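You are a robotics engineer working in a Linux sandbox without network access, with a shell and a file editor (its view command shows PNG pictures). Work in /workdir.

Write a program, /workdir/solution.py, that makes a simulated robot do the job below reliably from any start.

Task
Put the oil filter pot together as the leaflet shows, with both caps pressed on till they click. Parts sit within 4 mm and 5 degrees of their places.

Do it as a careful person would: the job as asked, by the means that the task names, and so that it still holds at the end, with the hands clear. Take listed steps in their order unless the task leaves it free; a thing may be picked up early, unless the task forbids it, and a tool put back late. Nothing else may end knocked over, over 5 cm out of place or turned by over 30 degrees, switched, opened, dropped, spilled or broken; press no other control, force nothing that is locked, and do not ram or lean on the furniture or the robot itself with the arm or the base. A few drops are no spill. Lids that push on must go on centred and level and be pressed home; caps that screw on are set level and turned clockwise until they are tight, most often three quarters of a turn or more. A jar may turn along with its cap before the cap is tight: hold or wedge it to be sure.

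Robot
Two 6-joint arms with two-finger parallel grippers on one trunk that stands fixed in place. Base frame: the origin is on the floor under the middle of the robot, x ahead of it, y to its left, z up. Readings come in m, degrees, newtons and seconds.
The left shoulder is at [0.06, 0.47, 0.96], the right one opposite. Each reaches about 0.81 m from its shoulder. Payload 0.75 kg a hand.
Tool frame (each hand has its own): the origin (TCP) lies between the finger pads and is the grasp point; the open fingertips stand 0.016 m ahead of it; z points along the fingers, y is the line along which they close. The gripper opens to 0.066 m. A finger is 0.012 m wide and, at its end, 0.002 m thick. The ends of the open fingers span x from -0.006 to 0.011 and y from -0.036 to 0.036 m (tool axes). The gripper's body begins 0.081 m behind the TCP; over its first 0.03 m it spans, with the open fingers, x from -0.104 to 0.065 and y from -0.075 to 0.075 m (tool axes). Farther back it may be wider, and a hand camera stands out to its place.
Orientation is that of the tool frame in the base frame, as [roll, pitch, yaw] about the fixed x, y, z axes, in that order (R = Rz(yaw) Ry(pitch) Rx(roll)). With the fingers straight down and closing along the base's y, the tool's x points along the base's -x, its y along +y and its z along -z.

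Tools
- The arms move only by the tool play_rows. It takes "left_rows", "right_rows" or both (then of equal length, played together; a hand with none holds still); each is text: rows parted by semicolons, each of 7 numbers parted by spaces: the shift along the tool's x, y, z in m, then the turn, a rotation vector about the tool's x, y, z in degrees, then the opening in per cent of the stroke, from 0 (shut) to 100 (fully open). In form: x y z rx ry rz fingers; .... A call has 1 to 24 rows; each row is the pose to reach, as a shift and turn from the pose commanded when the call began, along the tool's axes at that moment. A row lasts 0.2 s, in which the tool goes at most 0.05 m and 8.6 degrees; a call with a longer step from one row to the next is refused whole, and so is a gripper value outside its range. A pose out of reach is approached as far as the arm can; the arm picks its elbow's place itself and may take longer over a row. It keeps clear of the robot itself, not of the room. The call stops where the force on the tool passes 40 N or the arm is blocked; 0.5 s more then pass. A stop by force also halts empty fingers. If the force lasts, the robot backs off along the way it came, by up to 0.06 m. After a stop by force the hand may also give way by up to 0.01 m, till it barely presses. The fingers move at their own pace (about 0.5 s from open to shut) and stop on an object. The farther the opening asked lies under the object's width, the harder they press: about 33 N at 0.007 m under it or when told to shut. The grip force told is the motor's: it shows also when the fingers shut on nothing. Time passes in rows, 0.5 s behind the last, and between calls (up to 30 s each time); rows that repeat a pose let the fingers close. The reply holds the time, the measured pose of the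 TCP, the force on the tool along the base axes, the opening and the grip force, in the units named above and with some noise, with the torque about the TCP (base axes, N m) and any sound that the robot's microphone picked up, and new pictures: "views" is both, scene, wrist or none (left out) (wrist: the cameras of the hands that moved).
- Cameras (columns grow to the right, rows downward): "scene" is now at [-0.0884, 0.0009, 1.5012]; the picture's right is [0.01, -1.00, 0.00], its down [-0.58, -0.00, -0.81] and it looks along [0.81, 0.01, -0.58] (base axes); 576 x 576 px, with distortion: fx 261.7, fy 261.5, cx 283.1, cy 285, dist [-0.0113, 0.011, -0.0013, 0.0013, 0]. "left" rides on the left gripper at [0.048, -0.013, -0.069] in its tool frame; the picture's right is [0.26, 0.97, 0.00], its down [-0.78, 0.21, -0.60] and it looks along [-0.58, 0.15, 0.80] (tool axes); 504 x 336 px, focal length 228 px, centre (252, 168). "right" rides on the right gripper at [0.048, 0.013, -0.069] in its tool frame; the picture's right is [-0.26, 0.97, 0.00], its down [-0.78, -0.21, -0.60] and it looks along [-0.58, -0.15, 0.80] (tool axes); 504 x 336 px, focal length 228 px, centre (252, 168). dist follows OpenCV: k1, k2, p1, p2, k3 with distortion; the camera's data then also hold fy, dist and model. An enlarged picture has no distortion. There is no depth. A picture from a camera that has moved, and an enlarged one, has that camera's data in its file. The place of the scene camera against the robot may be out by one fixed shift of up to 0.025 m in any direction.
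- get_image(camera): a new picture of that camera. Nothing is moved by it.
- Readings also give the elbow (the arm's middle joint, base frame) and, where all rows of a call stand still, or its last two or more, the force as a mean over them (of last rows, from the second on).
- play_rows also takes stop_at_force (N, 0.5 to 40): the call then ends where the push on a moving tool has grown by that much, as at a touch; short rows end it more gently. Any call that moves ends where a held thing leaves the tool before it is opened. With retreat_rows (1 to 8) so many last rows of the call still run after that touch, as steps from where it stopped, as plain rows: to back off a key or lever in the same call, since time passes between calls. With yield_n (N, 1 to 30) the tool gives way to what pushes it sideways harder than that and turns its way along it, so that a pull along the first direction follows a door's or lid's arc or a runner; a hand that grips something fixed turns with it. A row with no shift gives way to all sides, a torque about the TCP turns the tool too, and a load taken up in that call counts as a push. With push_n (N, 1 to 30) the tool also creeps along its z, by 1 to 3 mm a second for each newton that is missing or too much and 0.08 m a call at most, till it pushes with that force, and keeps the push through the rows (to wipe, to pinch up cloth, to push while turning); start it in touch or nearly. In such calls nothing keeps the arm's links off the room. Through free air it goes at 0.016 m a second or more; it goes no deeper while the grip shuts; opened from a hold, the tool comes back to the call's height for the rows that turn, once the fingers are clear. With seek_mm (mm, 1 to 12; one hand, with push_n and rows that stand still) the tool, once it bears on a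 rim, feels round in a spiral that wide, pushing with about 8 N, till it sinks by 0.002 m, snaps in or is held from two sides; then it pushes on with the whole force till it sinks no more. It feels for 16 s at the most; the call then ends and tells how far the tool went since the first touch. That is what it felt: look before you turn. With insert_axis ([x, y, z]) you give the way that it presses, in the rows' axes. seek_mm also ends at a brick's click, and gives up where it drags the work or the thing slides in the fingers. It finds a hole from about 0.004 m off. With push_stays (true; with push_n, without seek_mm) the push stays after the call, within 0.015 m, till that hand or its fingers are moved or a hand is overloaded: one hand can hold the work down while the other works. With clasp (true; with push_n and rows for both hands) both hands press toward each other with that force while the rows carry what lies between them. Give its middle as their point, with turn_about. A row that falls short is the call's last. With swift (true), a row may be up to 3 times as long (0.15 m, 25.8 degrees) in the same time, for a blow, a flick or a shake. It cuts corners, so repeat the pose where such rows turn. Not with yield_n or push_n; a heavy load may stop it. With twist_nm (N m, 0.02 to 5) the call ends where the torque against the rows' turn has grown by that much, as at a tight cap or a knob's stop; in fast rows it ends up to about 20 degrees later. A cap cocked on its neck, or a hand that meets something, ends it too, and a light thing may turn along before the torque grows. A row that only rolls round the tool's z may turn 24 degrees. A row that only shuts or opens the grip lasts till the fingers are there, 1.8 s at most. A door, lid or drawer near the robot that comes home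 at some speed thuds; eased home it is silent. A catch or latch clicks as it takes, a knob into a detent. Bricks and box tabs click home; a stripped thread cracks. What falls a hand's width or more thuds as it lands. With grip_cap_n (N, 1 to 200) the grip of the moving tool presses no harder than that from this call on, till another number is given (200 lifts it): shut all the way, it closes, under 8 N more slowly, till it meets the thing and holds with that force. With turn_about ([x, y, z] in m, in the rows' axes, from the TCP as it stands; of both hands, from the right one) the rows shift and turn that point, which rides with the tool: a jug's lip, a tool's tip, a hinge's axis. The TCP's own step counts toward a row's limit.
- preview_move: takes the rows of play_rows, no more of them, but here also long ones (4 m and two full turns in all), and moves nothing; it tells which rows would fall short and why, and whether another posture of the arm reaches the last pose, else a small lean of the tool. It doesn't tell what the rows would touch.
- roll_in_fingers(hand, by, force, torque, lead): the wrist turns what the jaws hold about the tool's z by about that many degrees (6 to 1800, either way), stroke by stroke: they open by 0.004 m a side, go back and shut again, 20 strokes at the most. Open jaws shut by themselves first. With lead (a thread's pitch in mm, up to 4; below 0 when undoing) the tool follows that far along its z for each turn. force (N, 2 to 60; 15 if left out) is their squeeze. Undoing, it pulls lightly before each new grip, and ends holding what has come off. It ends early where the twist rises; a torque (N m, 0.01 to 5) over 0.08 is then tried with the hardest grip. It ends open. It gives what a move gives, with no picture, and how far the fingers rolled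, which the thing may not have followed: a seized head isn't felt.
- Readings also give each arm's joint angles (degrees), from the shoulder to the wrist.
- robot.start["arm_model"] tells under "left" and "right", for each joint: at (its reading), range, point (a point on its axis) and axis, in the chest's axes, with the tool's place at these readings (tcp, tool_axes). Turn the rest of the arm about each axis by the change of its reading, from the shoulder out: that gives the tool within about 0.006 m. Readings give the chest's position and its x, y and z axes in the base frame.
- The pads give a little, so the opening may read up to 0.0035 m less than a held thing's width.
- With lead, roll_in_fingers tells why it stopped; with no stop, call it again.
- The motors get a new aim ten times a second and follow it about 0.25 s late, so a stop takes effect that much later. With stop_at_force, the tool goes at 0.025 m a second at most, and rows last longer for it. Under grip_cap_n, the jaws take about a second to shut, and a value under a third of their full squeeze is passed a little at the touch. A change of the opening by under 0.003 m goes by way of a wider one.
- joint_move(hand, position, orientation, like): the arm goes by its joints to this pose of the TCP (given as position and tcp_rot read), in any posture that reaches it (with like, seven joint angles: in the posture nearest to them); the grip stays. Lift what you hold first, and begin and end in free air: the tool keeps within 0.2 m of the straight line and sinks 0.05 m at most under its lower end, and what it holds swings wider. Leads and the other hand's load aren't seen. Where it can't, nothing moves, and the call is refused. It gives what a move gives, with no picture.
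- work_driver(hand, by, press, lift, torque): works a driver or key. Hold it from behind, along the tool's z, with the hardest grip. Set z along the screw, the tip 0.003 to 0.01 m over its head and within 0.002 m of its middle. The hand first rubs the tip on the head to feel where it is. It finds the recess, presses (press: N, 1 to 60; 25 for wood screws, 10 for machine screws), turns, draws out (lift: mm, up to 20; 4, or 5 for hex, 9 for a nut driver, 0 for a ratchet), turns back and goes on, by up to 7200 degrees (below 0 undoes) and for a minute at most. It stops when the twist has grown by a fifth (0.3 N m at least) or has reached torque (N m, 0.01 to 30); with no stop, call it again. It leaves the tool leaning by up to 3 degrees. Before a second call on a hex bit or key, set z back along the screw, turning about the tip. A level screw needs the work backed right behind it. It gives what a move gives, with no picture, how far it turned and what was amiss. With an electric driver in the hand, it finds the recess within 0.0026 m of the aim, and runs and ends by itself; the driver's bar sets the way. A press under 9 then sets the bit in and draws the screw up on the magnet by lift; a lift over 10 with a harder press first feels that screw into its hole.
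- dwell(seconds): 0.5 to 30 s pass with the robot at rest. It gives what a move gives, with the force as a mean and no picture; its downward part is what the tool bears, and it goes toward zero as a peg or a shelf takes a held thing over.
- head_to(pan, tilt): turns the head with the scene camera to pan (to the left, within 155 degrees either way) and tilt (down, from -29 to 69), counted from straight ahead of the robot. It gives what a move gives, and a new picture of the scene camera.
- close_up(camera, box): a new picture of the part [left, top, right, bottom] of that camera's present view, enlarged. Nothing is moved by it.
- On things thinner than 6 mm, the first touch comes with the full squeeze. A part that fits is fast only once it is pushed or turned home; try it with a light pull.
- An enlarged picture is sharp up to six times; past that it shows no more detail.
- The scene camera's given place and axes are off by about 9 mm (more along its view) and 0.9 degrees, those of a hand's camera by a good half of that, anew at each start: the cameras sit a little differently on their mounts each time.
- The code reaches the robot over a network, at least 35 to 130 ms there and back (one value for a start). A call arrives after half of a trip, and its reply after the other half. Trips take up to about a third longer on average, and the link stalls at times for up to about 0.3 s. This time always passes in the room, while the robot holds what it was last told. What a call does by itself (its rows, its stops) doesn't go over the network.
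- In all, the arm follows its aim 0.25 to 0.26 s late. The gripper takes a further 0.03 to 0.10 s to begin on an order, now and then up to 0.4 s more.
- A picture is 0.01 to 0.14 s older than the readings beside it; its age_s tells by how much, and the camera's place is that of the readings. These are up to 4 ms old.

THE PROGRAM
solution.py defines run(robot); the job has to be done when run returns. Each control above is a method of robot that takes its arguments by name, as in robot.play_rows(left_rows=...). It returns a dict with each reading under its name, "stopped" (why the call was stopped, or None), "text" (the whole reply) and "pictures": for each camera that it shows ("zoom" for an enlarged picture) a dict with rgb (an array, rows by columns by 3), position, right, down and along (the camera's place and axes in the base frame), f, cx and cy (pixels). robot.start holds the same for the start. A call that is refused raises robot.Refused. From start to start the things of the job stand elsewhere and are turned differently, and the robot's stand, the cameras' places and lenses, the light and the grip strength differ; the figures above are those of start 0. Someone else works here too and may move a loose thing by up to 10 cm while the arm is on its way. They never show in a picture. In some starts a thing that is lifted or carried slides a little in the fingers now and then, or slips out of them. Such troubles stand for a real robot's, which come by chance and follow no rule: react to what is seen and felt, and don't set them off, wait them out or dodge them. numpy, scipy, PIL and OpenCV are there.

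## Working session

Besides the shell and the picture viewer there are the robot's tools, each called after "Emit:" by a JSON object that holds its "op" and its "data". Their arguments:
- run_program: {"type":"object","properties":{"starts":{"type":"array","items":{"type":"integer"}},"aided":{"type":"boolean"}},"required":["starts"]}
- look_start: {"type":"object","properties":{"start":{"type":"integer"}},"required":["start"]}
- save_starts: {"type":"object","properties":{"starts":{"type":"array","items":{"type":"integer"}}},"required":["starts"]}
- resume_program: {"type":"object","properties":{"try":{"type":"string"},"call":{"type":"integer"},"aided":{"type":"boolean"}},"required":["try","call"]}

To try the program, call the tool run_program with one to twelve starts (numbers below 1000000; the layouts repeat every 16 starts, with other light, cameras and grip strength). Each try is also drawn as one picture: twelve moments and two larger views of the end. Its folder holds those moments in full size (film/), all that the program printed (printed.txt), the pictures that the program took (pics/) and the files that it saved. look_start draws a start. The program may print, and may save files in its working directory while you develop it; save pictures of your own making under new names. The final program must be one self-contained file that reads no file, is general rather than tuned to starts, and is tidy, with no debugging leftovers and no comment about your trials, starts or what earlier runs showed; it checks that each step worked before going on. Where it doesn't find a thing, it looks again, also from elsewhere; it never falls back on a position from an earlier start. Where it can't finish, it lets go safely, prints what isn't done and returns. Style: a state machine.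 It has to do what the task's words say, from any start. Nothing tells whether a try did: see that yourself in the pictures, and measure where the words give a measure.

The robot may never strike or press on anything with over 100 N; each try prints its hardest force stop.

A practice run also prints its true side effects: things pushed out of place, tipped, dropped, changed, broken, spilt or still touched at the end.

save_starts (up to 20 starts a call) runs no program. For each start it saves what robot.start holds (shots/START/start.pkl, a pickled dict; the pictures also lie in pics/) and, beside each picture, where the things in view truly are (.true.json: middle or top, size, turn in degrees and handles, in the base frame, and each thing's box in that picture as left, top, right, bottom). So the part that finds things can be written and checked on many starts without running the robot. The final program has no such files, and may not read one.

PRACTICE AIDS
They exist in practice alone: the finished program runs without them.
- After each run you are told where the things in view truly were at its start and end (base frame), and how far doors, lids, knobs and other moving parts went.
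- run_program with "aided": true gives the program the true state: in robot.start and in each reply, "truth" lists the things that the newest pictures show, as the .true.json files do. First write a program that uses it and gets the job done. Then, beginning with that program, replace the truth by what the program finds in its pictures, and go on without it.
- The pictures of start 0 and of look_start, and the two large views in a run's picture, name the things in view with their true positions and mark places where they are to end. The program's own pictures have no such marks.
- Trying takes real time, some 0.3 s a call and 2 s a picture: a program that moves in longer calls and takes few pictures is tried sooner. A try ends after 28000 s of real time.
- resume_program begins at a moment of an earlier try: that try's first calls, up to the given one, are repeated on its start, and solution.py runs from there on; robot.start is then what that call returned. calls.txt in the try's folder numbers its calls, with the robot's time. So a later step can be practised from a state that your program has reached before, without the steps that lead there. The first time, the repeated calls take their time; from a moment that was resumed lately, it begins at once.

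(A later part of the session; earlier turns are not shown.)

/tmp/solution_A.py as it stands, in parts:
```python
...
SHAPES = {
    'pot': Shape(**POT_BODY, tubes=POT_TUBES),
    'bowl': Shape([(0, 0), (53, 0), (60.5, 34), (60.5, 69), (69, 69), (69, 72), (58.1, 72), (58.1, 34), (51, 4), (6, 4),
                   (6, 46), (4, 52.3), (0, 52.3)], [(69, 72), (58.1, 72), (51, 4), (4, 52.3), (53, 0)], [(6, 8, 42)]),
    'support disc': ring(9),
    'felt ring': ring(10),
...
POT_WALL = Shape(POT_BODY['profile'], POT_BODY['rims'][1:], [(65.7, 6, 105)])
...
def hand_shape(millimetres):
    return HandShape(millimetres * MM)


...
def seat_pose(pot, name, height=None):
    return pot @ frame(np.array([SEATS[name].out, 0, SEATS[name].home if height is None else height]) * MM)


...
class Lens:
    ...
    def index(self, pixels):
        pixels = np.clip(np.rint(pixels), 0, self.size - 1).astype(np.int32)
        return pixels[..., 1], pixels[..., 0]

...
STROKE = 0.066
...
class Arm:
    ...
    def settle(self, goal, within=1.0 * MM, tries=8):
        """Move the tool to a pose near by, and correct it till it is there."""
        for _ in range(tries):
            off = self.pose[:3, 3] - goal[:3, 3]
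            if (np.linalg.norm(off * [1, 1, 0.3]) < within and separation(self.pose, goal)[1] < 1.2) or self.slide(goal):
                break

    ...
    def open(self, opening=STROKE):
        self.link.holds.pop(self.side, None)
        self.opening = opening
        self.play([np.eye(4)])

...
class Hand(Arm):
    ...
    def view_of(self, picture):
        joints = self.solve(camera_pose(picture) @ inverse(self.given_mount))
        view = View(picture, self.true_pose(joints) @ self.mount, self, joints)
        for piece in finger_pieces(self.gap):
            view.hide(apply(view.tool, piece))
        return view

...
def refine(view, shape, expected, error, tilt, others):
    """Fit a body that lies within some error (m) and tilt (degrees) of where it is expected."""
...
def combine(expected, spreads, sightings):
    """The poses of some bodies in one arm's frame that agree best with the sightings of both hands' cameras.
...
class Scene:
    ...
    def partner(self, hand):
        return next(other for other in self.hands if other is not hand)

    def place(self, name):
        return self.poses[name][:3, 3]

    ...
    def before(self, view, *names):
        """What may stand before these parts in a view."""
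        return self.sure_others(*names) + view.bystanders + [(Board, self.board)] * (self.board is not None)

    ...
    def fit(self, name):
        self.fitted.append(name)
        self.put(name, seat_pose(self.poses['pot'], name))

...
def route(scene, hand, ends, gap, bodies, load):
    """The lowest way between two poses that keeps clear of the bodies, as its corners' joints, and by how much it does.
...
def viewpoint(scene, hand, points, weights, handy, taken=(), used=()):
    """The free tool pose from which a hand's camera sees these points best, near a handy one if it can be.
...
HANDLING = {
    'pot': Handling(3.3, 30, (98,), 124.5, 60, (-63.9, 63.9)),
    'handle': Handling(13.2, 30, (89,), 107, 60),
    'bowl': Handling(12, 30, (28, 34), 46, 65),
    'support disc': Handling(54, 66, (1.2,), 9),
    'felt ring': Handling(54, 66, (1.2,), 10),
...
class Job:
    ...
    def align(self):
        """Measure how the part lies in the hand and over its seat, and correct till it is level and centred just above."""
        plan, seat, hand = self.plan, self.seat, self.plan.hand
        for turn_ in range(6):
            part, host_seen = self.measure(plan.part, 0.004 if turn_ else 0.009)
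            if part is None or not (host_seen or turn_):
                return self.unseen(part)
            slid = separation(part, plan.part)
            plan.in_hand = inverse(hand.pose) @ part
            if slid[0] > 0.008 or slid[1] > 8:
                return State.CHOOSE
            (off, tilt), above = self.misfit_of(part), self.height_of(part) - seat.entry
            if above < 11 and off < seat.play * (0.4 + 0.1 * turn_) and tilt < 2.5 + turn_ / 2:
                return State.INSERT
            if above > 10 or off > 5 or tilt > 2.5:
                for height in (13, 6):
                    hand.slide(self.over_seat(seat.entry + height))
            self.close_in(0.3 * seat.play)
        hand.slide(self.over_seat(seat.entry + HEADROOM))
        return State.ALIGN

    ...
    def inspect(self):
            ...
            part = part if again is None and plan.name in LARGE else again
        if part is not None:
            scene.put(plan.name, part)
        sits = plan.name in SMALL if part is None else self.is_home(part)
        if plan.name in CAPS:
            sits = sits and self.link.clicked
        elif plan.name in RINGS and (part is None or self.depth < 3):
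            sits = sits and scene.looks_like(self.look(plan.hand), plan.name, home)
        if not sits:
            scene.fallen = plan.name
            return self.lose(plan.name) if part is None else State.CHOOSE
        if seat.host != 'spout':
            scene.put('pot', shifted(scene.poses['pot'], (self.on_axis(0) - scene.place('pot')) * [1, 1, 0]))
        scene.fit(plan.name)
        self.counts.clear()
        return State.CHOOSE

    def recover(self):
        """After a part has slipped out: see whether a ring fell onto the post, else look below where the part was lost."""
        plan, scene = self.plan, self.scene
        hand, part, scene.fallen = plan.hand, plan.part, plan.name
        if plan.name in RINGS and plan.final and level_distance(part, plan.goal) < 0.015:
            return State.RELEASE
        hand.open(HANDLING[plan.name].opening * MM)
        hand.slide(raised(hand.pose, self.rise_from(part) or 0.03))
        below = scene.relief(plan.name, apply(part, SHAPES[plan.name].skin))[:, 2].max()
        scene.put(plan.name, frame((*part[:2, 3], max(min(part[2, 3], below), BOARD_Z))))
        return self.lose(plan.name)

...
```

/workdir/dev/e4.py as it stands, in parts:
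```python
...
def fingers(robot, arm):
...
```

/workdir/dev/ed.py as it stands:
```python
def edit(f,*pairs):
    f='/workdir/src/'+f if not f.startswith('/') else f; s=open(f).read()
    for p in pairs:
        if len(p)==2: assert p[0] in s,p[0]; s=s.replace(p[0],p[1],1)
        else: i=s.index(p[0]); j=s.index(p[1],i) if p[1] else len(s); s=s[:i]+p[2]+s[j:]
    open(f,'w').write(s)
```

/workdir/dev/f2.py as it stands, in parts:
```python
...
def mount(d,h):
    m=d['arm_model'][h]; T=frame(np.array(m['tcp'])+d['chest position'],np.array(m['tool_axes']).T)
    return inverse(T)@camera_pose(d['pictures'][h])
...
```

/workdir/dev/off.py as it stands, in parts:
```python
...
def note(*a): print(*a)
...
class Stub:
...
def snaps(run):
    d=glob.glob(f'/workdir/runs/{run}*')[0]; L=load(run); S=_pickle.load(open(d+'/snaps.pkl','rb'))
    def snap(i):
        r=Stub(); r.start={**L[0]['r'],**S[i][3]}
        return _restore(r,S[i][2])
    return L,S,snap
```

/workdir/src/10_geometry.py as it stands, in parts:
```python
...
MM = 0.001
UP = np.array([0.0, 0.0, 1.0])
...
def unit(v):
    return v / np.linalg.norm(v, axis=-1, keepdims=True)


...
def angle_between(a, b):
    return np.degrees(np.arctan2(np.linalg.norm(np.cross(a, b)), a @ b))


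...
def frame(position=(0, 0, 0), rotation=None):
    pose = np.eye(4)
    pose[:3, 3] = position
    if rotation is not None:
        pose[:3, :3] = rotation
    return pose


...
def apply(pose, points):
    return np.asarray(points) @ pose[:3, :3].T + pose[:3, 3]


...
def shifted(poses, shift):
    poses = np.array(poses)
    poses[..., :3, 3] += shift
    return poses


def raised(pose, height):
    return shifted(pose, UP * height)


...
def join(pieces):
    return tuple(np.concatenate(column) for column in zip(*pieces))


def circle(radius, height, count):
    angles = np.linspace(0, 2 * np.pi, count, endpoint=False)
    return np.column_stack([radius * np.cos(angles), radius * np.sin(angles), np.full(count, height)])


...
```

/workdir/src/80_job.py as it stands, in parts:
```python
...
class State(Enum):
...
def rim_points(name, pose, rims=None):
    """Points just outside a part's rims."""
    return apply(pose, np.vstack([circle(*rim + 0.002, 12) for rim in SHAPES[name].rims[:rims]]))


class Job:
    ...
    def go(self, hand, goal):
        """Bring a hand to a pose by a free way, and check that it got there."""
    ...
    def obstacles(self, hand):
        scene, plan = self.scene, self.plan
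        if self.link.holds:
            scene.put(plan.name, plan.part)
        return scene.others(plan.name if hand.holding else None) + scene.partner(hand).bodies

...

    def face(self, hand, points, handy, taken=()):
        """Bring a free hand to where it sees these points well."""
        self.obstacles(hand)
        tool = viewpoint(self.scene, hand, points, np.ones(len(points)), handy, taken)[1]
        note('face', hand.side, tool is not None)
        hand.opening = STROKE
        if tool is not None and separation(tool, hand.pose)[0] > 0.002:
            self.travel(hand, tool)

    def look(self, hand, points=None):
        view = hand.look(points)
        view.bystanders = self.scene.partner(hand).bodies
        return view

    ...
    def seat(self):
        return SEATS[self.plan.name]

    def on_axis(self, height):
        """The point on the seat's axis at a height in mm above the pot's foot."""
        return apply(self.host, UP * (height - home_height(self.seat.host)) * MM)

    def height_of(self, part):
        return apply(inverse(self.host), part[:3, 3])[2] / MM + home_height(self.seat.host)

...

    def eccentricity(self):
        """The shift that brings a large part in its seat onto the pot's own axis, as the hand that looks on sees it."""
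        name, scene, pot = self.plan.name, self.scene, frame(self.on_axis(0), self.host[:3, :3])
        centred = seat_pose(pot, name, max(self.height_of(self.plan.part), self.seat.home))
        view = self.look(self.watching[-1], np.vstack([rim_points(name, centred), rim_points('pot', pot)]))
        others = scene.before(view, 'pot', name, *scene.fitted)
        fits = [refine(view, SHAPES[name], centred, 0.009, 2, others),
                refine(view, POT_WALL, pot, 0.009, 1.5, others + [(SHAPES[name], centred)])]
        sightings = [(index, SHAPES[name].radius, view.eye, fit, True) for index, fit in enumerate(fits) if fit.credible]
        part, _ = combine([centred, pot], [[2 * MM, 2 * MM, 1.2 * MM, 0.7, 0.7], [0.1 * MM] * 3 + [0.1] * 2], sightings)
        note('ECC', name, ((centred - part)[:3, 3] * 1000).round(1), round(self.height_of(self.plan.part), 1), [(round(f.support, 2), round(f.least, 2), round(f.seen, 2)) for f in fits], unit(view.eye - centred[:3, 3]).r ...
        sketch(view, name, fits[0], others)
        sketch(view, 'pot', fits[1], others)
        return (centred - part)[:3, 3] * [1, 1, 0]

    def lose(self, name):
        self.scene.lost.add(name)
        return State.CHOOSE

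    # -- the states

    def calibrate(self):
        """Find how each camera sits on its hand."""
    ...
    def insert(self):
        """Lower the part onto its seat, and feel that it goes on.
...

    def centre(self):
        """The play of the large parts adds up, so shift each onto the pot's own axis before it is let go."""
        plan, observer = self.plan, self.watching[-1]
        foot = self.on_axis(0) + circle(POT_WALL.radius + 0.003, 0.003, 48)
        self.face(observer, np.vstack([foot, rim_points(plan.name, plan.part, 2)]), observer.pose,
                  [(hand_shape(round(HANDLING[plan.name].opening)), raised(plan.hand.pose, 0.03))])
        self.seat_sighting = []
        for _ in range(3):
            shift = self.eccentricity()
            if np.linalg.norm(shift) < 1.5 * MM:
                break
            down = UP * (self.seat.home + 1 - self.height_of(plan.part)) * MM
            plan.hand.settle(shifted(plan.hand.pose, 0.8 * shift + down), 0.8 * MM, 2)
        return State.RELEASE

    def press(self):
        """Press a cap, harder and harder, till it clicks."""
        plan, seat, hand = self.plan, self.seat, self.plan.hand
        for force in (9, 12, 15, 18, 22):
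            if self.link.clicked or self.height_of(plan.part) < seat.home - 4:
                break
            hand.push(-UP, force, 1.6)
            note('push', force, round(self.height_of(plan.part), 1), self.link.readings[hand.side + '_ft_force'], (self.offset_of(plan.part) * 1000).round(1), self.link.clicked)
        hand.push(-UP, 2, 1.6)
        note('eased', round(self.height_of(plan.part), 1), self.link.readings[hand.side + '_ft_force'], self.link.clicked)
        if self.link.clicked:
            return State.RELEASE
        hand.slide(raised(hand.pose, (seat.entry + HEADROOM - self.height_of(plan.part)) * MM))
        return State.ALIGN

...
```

View /tmp/a.png

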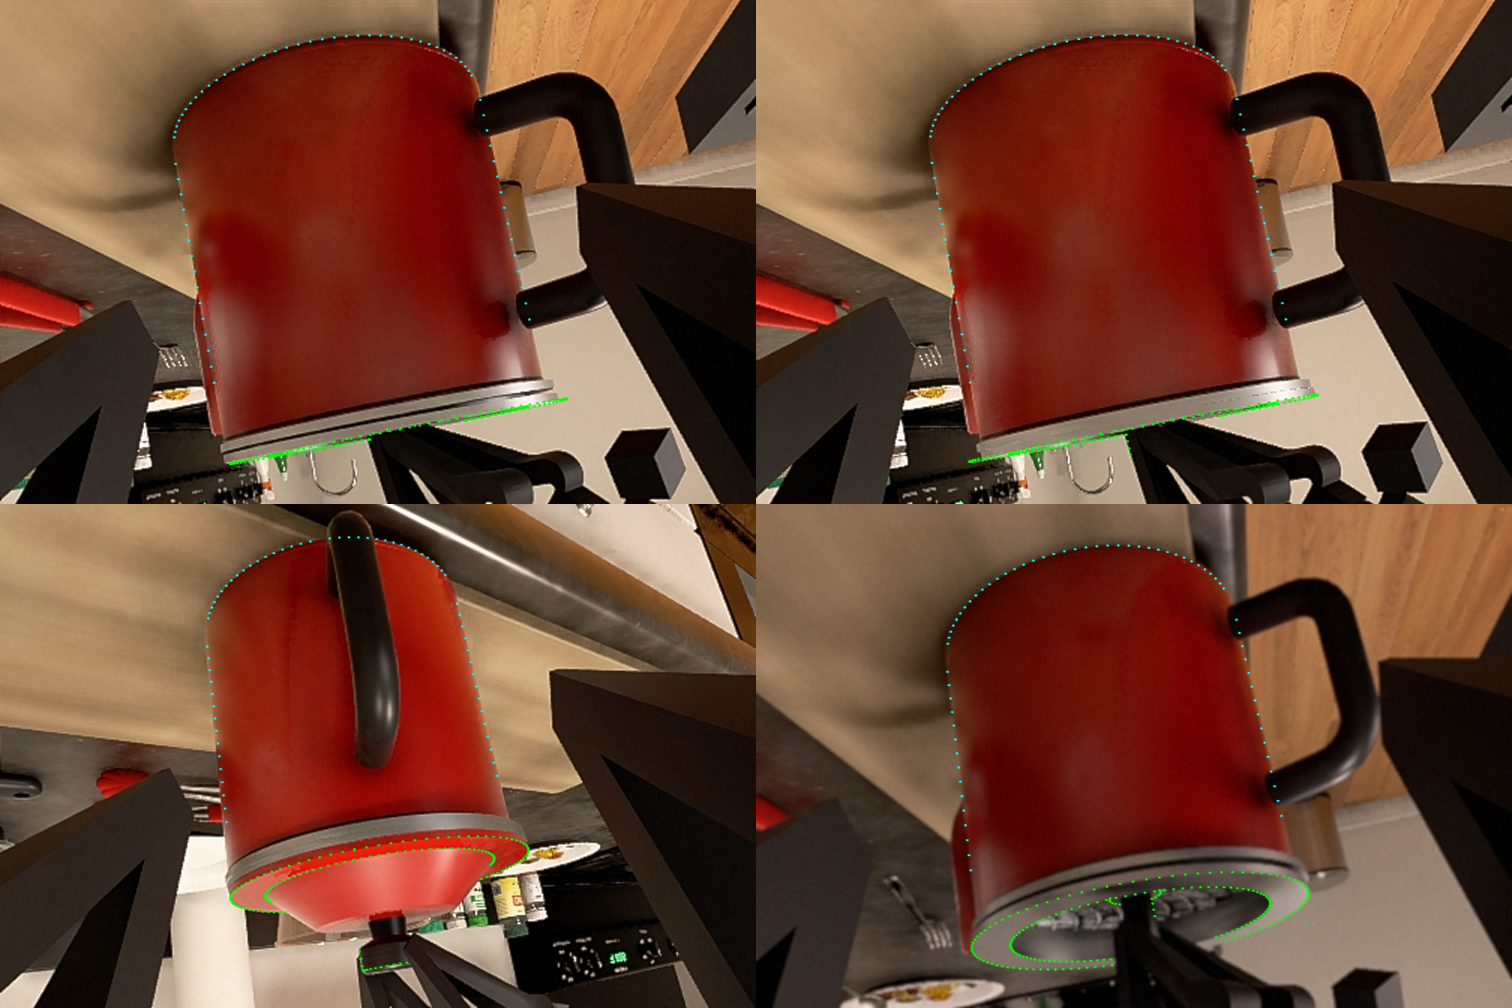

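```bash
cd /workdir; export OMP_NUM_THREADS=1 OPENBLAS_NUM_THREADS=1; rm -rf /tmp/src_A; cp -r src /tmp/src_A; cat > /tmp/e.py <<'E'
p='/workdir/src/80_job.py'; s=open(p).read()
def swap(a,b,new):
    global s
    i=s.index(a); j=s.index(b,i); s=s[:i]+new+s[j:]
swap("    def face(self, hand", "        note('face'", '''    def face(self, hand, points, handy, taken=(), used=()):
        """Bring a free hand to where it sees these points well."""
        self.obstacles(hand)
        tool = viewpoint(self.scene, hand, points, np.ones(len(points)), handy, taken, used)[1]
''')
swap("    def eccentricity(self):", "    def lose(self", '''    def eccentricity(self):
        """The shift that brings a large part in its seat onto the pot's own axis, as the hand that looks on sees it.

        Gives None unless both show, and the part not edge-on. The pot is found first, since the arms differ on its place.
        """
        name, scene, pot = self.plan.name, self.scene, frame(self.on_axis(0), self.host[:3, :3])
        height = max(self.height_of(self.plan.part), self.seat.home)
        centred = seat_pose(pot, name, height)
        view = self.look(self.watching[-1], np.vstack([rim_points(name, centred), rim_points('pot', pot)]))
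        others = scene.before(view, 'pot', name, *scene.fitted)
        wall = max((refine(view, POT_WALL, pot, error, 1.5, others + [(SHAPES[name], centred)]) for error in (0.009, 0.018)),
                   key=lambda fit: fit.support)
        fits = [refine(view, SHAPES[name], seat_pose(wall.pose, name, height), 0.007, 2, others), wall]
        note('ECCFIT', name, [(round(f.support, 2), round(f.least, 2), round(f.seen, 2)) for f in fits], unit(view.eye - centred[:3, 3]).round(2))
        if not all(fit.credible for fit in fits) or angle_between(view.eye - centred[:3, 3], UP) > 80:
            return None
        sightings = [(index, SHAPES[name].radius, view.eye, fit, True) for index, fit in enumerate(fits)]
        part, _ = combine([centred, pot], [[2 * MM, 2 * MM, 1.2 * MM, 0.7, 0.7], [0.1 * MM] * 3 + [0.1] * 2], sightings)
        note('ECC', name, ((centred - part)[:3, 3] * 1000).round(1), round(self.height_of(self.plan.part), 1), [(round(f.support, 2), round(f.least, 2), round(f.seen, 2)) for f in fits], unit(view.eye - centred[:3, 3]).round(2))
        return (centred - part)[:3, 3] * [1, 1, 0]

''')
swap("    def centre(self):", "    def press(self", '''    def centre(self):
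        """The play of the large parts adds up, so shift each onto the pot's own axis before it is let go.

        Where its view tells nothing, the other hand looks from elsewhere.
        """
        plan, observer, shift, eyes = self.plan, self.watching[-1], None, []
        foot = self.on_axis(0) + circle(POT_WALL.radius + 0.003, 0.003, 48)
        taken = [(hand_shape(round(HANDLING[plan.name].opening)), raised(plan.hand.pose, 0.03))]
        self.seat_sighting = []
        for _ in range(4):
            if shift is None:
                self.face(observer, np.vstack([foot, rim_points(plan.name, plan.part)]), observer.pose, taken, eyes)
                eyes.append(apply(observer.pose, observer.mount[:3, 3]))
            shift = self.eccentricity()
            if shift is None:
                continue
            if np.linalg.norm(shift) < 1.5 * MM:
                break
            down = UP * (self.seat.home + 1 - self.height_of(plan.part)) * MM
            plan.hand.settle(shifted(plan.hand.pose, 0.8 * shift + down), 0.8 * MM, 2)
        return State.RELEASE

''')
open(p,'w').write(s)
E
python3 /tmp/e.py; cat > /tmp/j.py <<'E'
import sys; sys.path.insert(0,'/workdir/dev')
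from off import *
for d in sorted(glob.glob('/workdir/runs/04[23]*'))[int(sys.argv[1])::2]:
    if not os.path.exists(d+'/log.pkl'): continue
    run=d.split('/')[-1]; L,S,snap=snaps(run)
    for i,s in enumerate(S):
        if s[1]!='CENTRE': continue
        job=snap(i); plan=job.plan; ob=job.watching[-1]; job.obstacles(ob)
        foot=job.on_axis(0)+circle(POT_WALL.radius+.003,.003,48); taken=[(hand_shape(round(HANDLING[plan.name].opening)),raised(plan.hand.pose,.03))]
        out=[]; eyes=[]
        for rims,use in ((2,0),(None,0),(None,1),(None,1)):
            P=np.vstack([foot,rim_points(plan.name,plan.part,rims)]); m,tool,seen=viewpoint(job.scene,ob,P,np.ones(len(P)),ob.pose,taken,eyes)
            eye=apply(tool,ob.mount[:3,3]); ray=eye-plan.part[:3,3]
            if rims is None: eyes.append(eye)
            sp=route(job.scene,ob,[ob.pose,tool],STROKE,job.obstacles(ob),None)[1] if rims is None else 0
            out.append('%2.0f° %3.0f foot %2d sp %3.0f'%(90-angle_between(ray,UP),np.linalg.norm(ray)*1000,seen[:48].sum(),sp*1000))
        print(run[-2:],plan.name[:3],' | '.join(out))
E
python3 /tmp/j.py 0 > /tmp/h0.txt & python3 /tmp/j.py 1 > /tmp/h1.txt; wait; cat /tmp/h0.txt /tmp/h1.txt | sort
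```

```text
50 lid 37° 287 foot 22 sp   0 | 27° 248 foot 21 sp   2 | 40° 299 foot 21 sp   3 | 29° 308 foot 21 sp   3
50 str 25° 244 foot 22 sp   0 | 27° 249 foot 22 sp   6 | 16° 258 foot 25 sp   6 | 29° 308 foot 24 sp   6
53 lid 26° 299 foot 24 sp   0 | 27° 248 foot 21 sp  18 | 40° 300 foot 21 sp  18 | 27° 249 foot 22 sp   5
53 str 25° 244 foot 22 sp   0 | 27° 249 foot 22 sp  18 | 16° 258 foot 25 sp  18 | 27° 249 foot 22 sp   6
56 lid 23° 241 foot 21 sp   0 | 27° 248 foot 21 sp   8 | 40° 299 foot 22 sp  20 | 40° 300 foot 21 sp   7
56 str 25° 244 foot 22 sp   0 | 27° 248 foot 21 sp   7 | 27° 249 foot 21 sp   6 | 29° 308 foot 22 sp  21
58 lid 37° 288 foot 22 sp   0 | 27° 248 foot 22 sp  14 | 29° 307 foot 23 sp  14 | 40° 299 foot 22 sp  14
58 str 25° 244 foot 21 sp   0 | 27° 249 foot 21 sp  21 | 29° 308 foot 23 sp  21 | 27° 249 foot 21 sp   2
60 lid 35° 228 foot 21 sp   0 | 27° 248 foot 22 sp  20 | 27° 249 foot 24 sp   9 | 40° 299 foot 22 sp  21
60 str 25° 245 foot 20 sp   0 | 27° 249 foot 20 sp  21 | 27° 249 foot 21 sp  21 | 40° 301 foot 21 sp  21
61 lid 12° 254 foot 13 sp   0 | 16° 259 foot 13 sp  21 | 21° 282 foot  0 sp  21 | 18° 318 foot  9 sp  21
61 str  4° 268 foot 24 sp   0 | 18° 318 foot 22 sp  19 | 21° 417 foot 23 sp  21 | 23° 340 foot  4 sp  21
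62 lid 37° 288 foot 23 sp   0 | 40° 299 foot 22 sp  21 | 27° 248 foot 22 sp  13 | 27° 249 foot 23 sp   3
62 str 25° 244 foot 23 sp   0 | 27° 248 foot 22 sp   3 | 27° 249 foot 21 sp  -0 | 16° 257 foot 25 sp   3
63 lid 15° 312 foot 23 sp   0 | 16° 258 foot 23 sp  19 | 18° 317 foot 23 sp  21 | 16° 258 foot 21 sp  20
63 str 17° 313 foot 19 sp   0 | 16° 257 foot 17 sp  21 | 18° 316 foot 18 sp  21 | 16° 257 foot 15 sp  21
64 lid 37° 289 foot 22 sp   0 | 27° 249 foot 22 sp  15 | 29° 308 foot 21 sp  21 | 27° 250 foot 22 sp   7
64 str 25° 244 foot 22 sp   0 | 27° 248 foot 22 sp  16 | 27° 248 foot 21 sp  12 | 16° 258 foot 26 sp  21
65 lid 37° 288 foot 23 sp   0 | 40° 299 foot 23 sp  21 | 27° 248 foot 21 sp  15 | 27° 248 foot 22 sp   9
65 str 25° 244 foot 20 sp   0 | 27° 249 foot 20 sp   3 | 27° 249 foot 22 sp   2 | 29° 308 foot 23 sp   2
66 lid 23° 239 foot 22 sp   0 | 27° 247 foot 22 sp  14 | 40° 299 foot 22 sp  14 | 29° 307 foot 23 sp  14
66 str 25° 244 foot 22 sp   0 | 27° 249 foot 22 sp  21 | 27° 249 foot 24 sp  21 | 27° 248 foot 21 sp  21
67 lid 23° 241 foot 20 sp   0 | 27° 248 foot 21 sp   4 | 29° 308 foot 22 sp  21 | 16° 258 foot 22 sp  21
67 str 25° 245 foot 21 sp   0 | 27° 249 foot 21 sp  14 | 29° 308 foot 23 sp  21 | 16° 258 foot 22 sp  21
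70 lid 23° 240 foot 22 sp   0 | 29° 307 foot 23 sp  21 | 29° 307 foot 22 sp  21 | 16° 258 foot 23 sp  21
70 str 25° 244 foot 21 sp   0 | 27° 249 foot 21 sp  21 | 17° 258 foot 22 sp  21 | 19° 317 foot 23 sp  21
71 lid 37° 285 foot 24 sp   0 | 27° 247 foot 24 sp   8 | 29° 305 foot 25 sp  18 | 40° 298 foot 23 sp  18
71 str 25° 243 foot 23 sp   0 | 38° 239 foot 23 sp  10 | 27° 248 foot 23 sp  21 | 27° 248 foot 23 sp  21
72 lid 26° 299 foot 24 sp   0 | 27° 247 foot 21 sp   5 | 27° 248 foot 22 sp   2 | 29° 307 foot 22 sp  21
72 str 14° 255 foot 22 sp   0 | 27° 249 foot 19 sp   9 | 16° 258 foot 19 sp  21 | 27° 249 foot 15 sp   7
73 lid 31° 440 foot 21 sp   0 | 31° 440 foot 21 sp  21 | 16° 259 foot 23 sp   3 | 18° 318 foot 22 sp  21
73 str 31° 466 foot 24 sp   0 | 31° 466 foot 24 sp  21 | 18° 317 foot 22 sp  21 | 18° 317 foot 23 sp  21
74 lid 37° 288 foot 22 sp   0 | 27° 248 foot 21 sp  14 | 27° 248 foot 21 sp  18 | 29° 307 foot 23 sp  21
74 str 25° 244 foot 22 sp   0 | 27° 249 foot 23 sp  19 | 29° 308 foot 22 sp  21 | 27° 249 foot 22 sp   3
76 lid 23° 239 foot 24 sp   0 | 27° 248 foot 24 sp   8 | 27° 247 foot 23 sp  12 | 40° 298 foot 24 sp  12
76 str 25° 244 foot 24 sp   0 | 27° 248 foot 24 sp  21 | 27° 248 foot 21 sp  21 | 27° 249 foot 23 sp  20
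77 lid 15° 311 foot 24 sp   0 | 18° 316 foot 22 sp   3 | 18° 317 foot 18 sp   6 | 31° 341 foot  8 sp  19
77 str 17° 315 foot 23 sp   0 | 17° 259 foot 21 sp   4 | 19° 318 foot 22 sp  21 | 21° 417 foot 23 sp  21
```

```bash
cd /workdir; export OMP_NUM_THREADS=1 OPENBLAS_NUM_THREADS=1; cat > /tmp/e.py <<'E'
import sys; sys.path.insert(0,'/workdir/dev')
from ed import edit
edit('80_job.py',
("""            if np.linalg.norm(shift) < 1.5 * MM:
                break
""","""            if np.linalg.norm(shift) < 1.5 * MM:
                return State.RELEASE
"""),
("""            plan.hand.settle(shifted(plan.hand.pose, 0.8 * shift + down), 0.8 * MM, 2)
""","""            plan.hand.settle(shifted(plan.hand.pose, 0.8 * shift + down), 0.8 * MM, 2)
        print(f"The {plan.name} is in its seat, but wasn't seen to be centred.")
"""),
("""        if not sits:
""","""        if not sits:
            print(f"The {plan.name} doesn't sit in its place.")
"""),
("""        hand, part, scene.fallen = plan.hand, plan.part, plan.name
""","""        hand, part, scene.fallen = plan.hand, plan.part, plan.name
        print(f'The {plan.name} has slipped out of the fingers.')
"""),
("""            if slid[0] > 0.008 or slid[1] > 8:
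""","""            if slid[0] > 0.008 or slid[1] > 8:
                print(f'The {plan.name} has shifted in the fingers.')
"""))
E
python3 /tmp/e.py; diff -r /tmp/src_A src | grep -v "note("; cat > /tmp/k.py <<'E'
import sys; sys.path.insert(0,'/workdir/dev')
from off import *
import re
for run in ('042_start61','043_start65','043_start77'):
    L,S,snap=snaps(run); d=glob.glob('/workdir/runs/'+run)[0]
    calls=[int(m[1]) for m in (re.match(r'(\d+) ECC',l) for l in open(d+'/notes.txt')) if m]
    for i,s in enumerate(S):
        if s[1]!='CENTRE': continue
        job=snap(i); mine=[c for c in calls if s[0]<c<=S[i+1][0]]; print('--',run,job.plan.name,mine)
        def look(hand,points=None):
            c=mine.pop(0) if len(mine)>1 else mine[0]
            job.link.readings=[e['r'] for e in L[:c] if 'left_position' in e['r']][-1]
            v=hand.view_of(list(L[c]['r']['pictures'].values())[0]); v.bystanders=job.scene.partner(hand).bodies; return v
        job.look=look; job.travel=lambda *a: print('   travel'); job.plan.hand.settle=lambda *a: print('   settle')
        print('  ->',job.centre())
E
python3 /tmp/k.py | grep -v ECCFIT | cut -c1-110; dev/final.sh; python3 dev/lint.py solution.py; awk 'length>130' solution.py; md5sum solution.py; cp solution.py /tmp/solution_B.py; cp /tmp/solution_A.py /workdir/dev/solution_A_verified.py
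```

```text
diff -r /tmp/src_A/80_job.py src/80_job.py
115c115
<     def face(self, hand, points, handy, taken=()):
---
>     def face(self, hand, points, handy, taken=(), used=()):
118c118
<         tool = viewpoint(self.scene, hand, points, np.ones(len(points)), handy, taken)[1]
---
>         tool = viewpoint(self.scene, hand, points, np.ones(len(points)), handy, taken, used)[1]
262c262,265
<         """The shift that brings a large part in its seat onto the pot's own axis, as the hand that looks on sees it."""
---
>         """The shift that brings a large part in its seat onto the pot's own axis, as the hand that looks on sees it.
> 
>         Gives None unless both show, and the part not edge-on. The pot is found first, since the arms differ on its place.
>         """
264c267,268
<         centred = seat_pose(pot, name, max(self.height_of(self.plan.part), self.seat.home))
---
>         height = max(self.height_of(self.plan.part), self.seat.home)
>         centred = seat_pose(pot, name, height)
267,269c271,277
<         fits = [refine(view, SHAPES[name], centred, 0.009, 2, others),
<                 refine(view, POT_WALL, pot, 0.009, 1.5, others + [(SHAPES[name], centred)])]
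<         sightings = [(index, SHAPES[name].radius, view.eye, fit, True) for index, fit in enumerate(fits) if fit.credible]
---
>         wall = max((refine(view, POT_WALL, pot, error, 1.5, others + [(SHAPES[name], centred)]) for error in (0.009, 0.018)),
>                    key=lambda fit: fit.support)
>         fits = [refine(view, SHAPES[name], seat_pose(wall.pose, name, height), 0.007, 2, others), wall]
>         if not all(fit.credible for fit in fits) or angle_between(view.eye - centred[:3, 3], UP) > 80:
>             return None
>         sightings = [(index, SHAPES[name].radius, view.eye, fit, True) for index, fit in enumerate(fits)]
272,273d279
<         sketch(view, name, fits[0], others)
<         sketch(view, 'pot', fits[1], others)
485a492
>                 print(f'The {plan.name} has shifted in the fingers.')
530,531c537,541
<         """The play of the large parts adds up, so shift each onto the pot's own axis before it is let go."""
<         plan, observer = self.plan, self.watching[-1]
---
>         """The play of the large parts adds up, so shift each onto the pot's own axis before it is let go.
> 
>         Where its view tells nothing, the other hand looks from elsewhere.
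>         """
>         plan, observer, shift, eyes = self.plan, self.watching[-1], None, []
533,534c543
<         self.face(observer, np.vstack([foot, rim_points(plan.name, plan.part, 2)]), observer.pose,
<                   [(hand_shape(round(HANDLING[plan.name].opening)), raised(plan.hand.pose, 0.03))])
---
>         taken = [(hand_shape(round(HANDLING[plan.name].opening)), raised(plan.hand.pose, 0.03))]
536c545,548
<         for _ in range(3):
---
>         for _ in range(4):
>             if shift is None:
>                 self.face(observer, np.vstack([foot, rim_points(plan.name, plan.part)]), observer.pose, taken, eyes)
>                 eyes.append(apply(observer.pose, observer.mount[:3, 3]))
537a550,551
>             if shift is None:
>                 continue
539c553
<                 break
---
>                 return State.RELEASE
541a556
>         print(f"The {plan.name} is in its seat, but wasn't seen to be centred.")
590a606
>             print(f"The {plan.name} doesn't sit in its place.")
602a619
>         print(f'The {plan.name} has slipped out of the fingers.')
-- 042_start61 strainer [254, 256]
face right True
   travel
face right True
   travel
face right True
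   travel
face right True
   travel
The strainer is in its seat, but wasn't seen to be centred.
  -> State.RELEASE
-- 042_start61 lid [313, 315]
face right True
   travel
ECC lid [ 0.8 -1.9 -3. ] 124.5 [(0.73, 0.53, 0.95), (0.74, 0.69, 0.98)] [-0.77 -0.6   0.21]
   settle
ECC lid [-0.7 -1.2 -3.4] 125.2 [(0.71, 0.53, 0.94), (0.75, 0.71, 0.98)] [-0.77 -0.6   0.21]
  -> State.RELEASE
-- 043_start65 strainer [179, 182, 185]
face left True
   travel
ECC strainer [ 0.5  1.9 -1.3] 114.8 [(0.8, 0.76, 0.83), (0.8, 0.64, 1.0)] [-0.12  0.9   0.42]
   settle
ECC strainer [-0.4  2.3 -3.1] 117.7 [(0.78, 0.74, 0.82), (0.82, 0.68, 1.0)] [-0.12  0.9   0.42]
   settle
ECC strainer [0.5 0.  1.1] 115.2 [(0.79, 0.75, 0.82), (0.81, 0.65, 1.0)] [-0.12  0.9   0.41]
  -> State.RELEASE
-- 043_start65 lid [213]
face left True
   travel
ECC lid [ 0.8 -0.7 -0.7] 123.8 [(0.8, 0.77, 0.92), (0.83, 0.67, 1.0)] [-0.12  0.79  0.61]
  -> State.RELEASE
-- 043_start77 strainer [232, 235, 237]
face right True
   travel
ECC strainer [ 0.6 -2.  -1.9] 112.9 [(0.73, 0.71, 0.85), (0.73, 0.58, 1.0)] [-0.12 -0.95  0.29]
   settle
ECC strainer [-0.7 -2.8 -5.1] 117.9 [(0.71, 0.66, 0.85), (0.75, 0.62, 1.0)] [-0.12 -0.95  0.29]
   settle
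ECC strainer [ 0.1 -0.2 -0.4] 115.0 [(0.73, 0.71, 0.85), (0.75, 0.62, 1.0)] [-0.12 -0.95  0.28]
  -> State.RELEASE
-- 043_start77 lid [300, 303, 305]
face right True
   travel
ECC lid [-1.7  2.3 -2.1] 125.9 [(0.68, 0.48, 0.92), (0.74, 0.59, 1.0)] [-0.1  -0.96  0.26]
   settle
ECC lid [-0.9  1.8 -1.2] 124.1 [(0.67, 0.43, 0.91), (0.8, 0.67, 1.0)] [-0.1  -0.96  0.26]
   settle
ECC lid [-0.   0.3 -2.3] 124.0 [(0.7, 0.55, 0.9), (0.79, 0.65, 1.0)] [-0.1  -0.96  0.26]
  -> State.RELEASE
2534 solution.py
unused arg distance points
fcd266084f1b57a24fc6a8d3205620c1  solution.py
```

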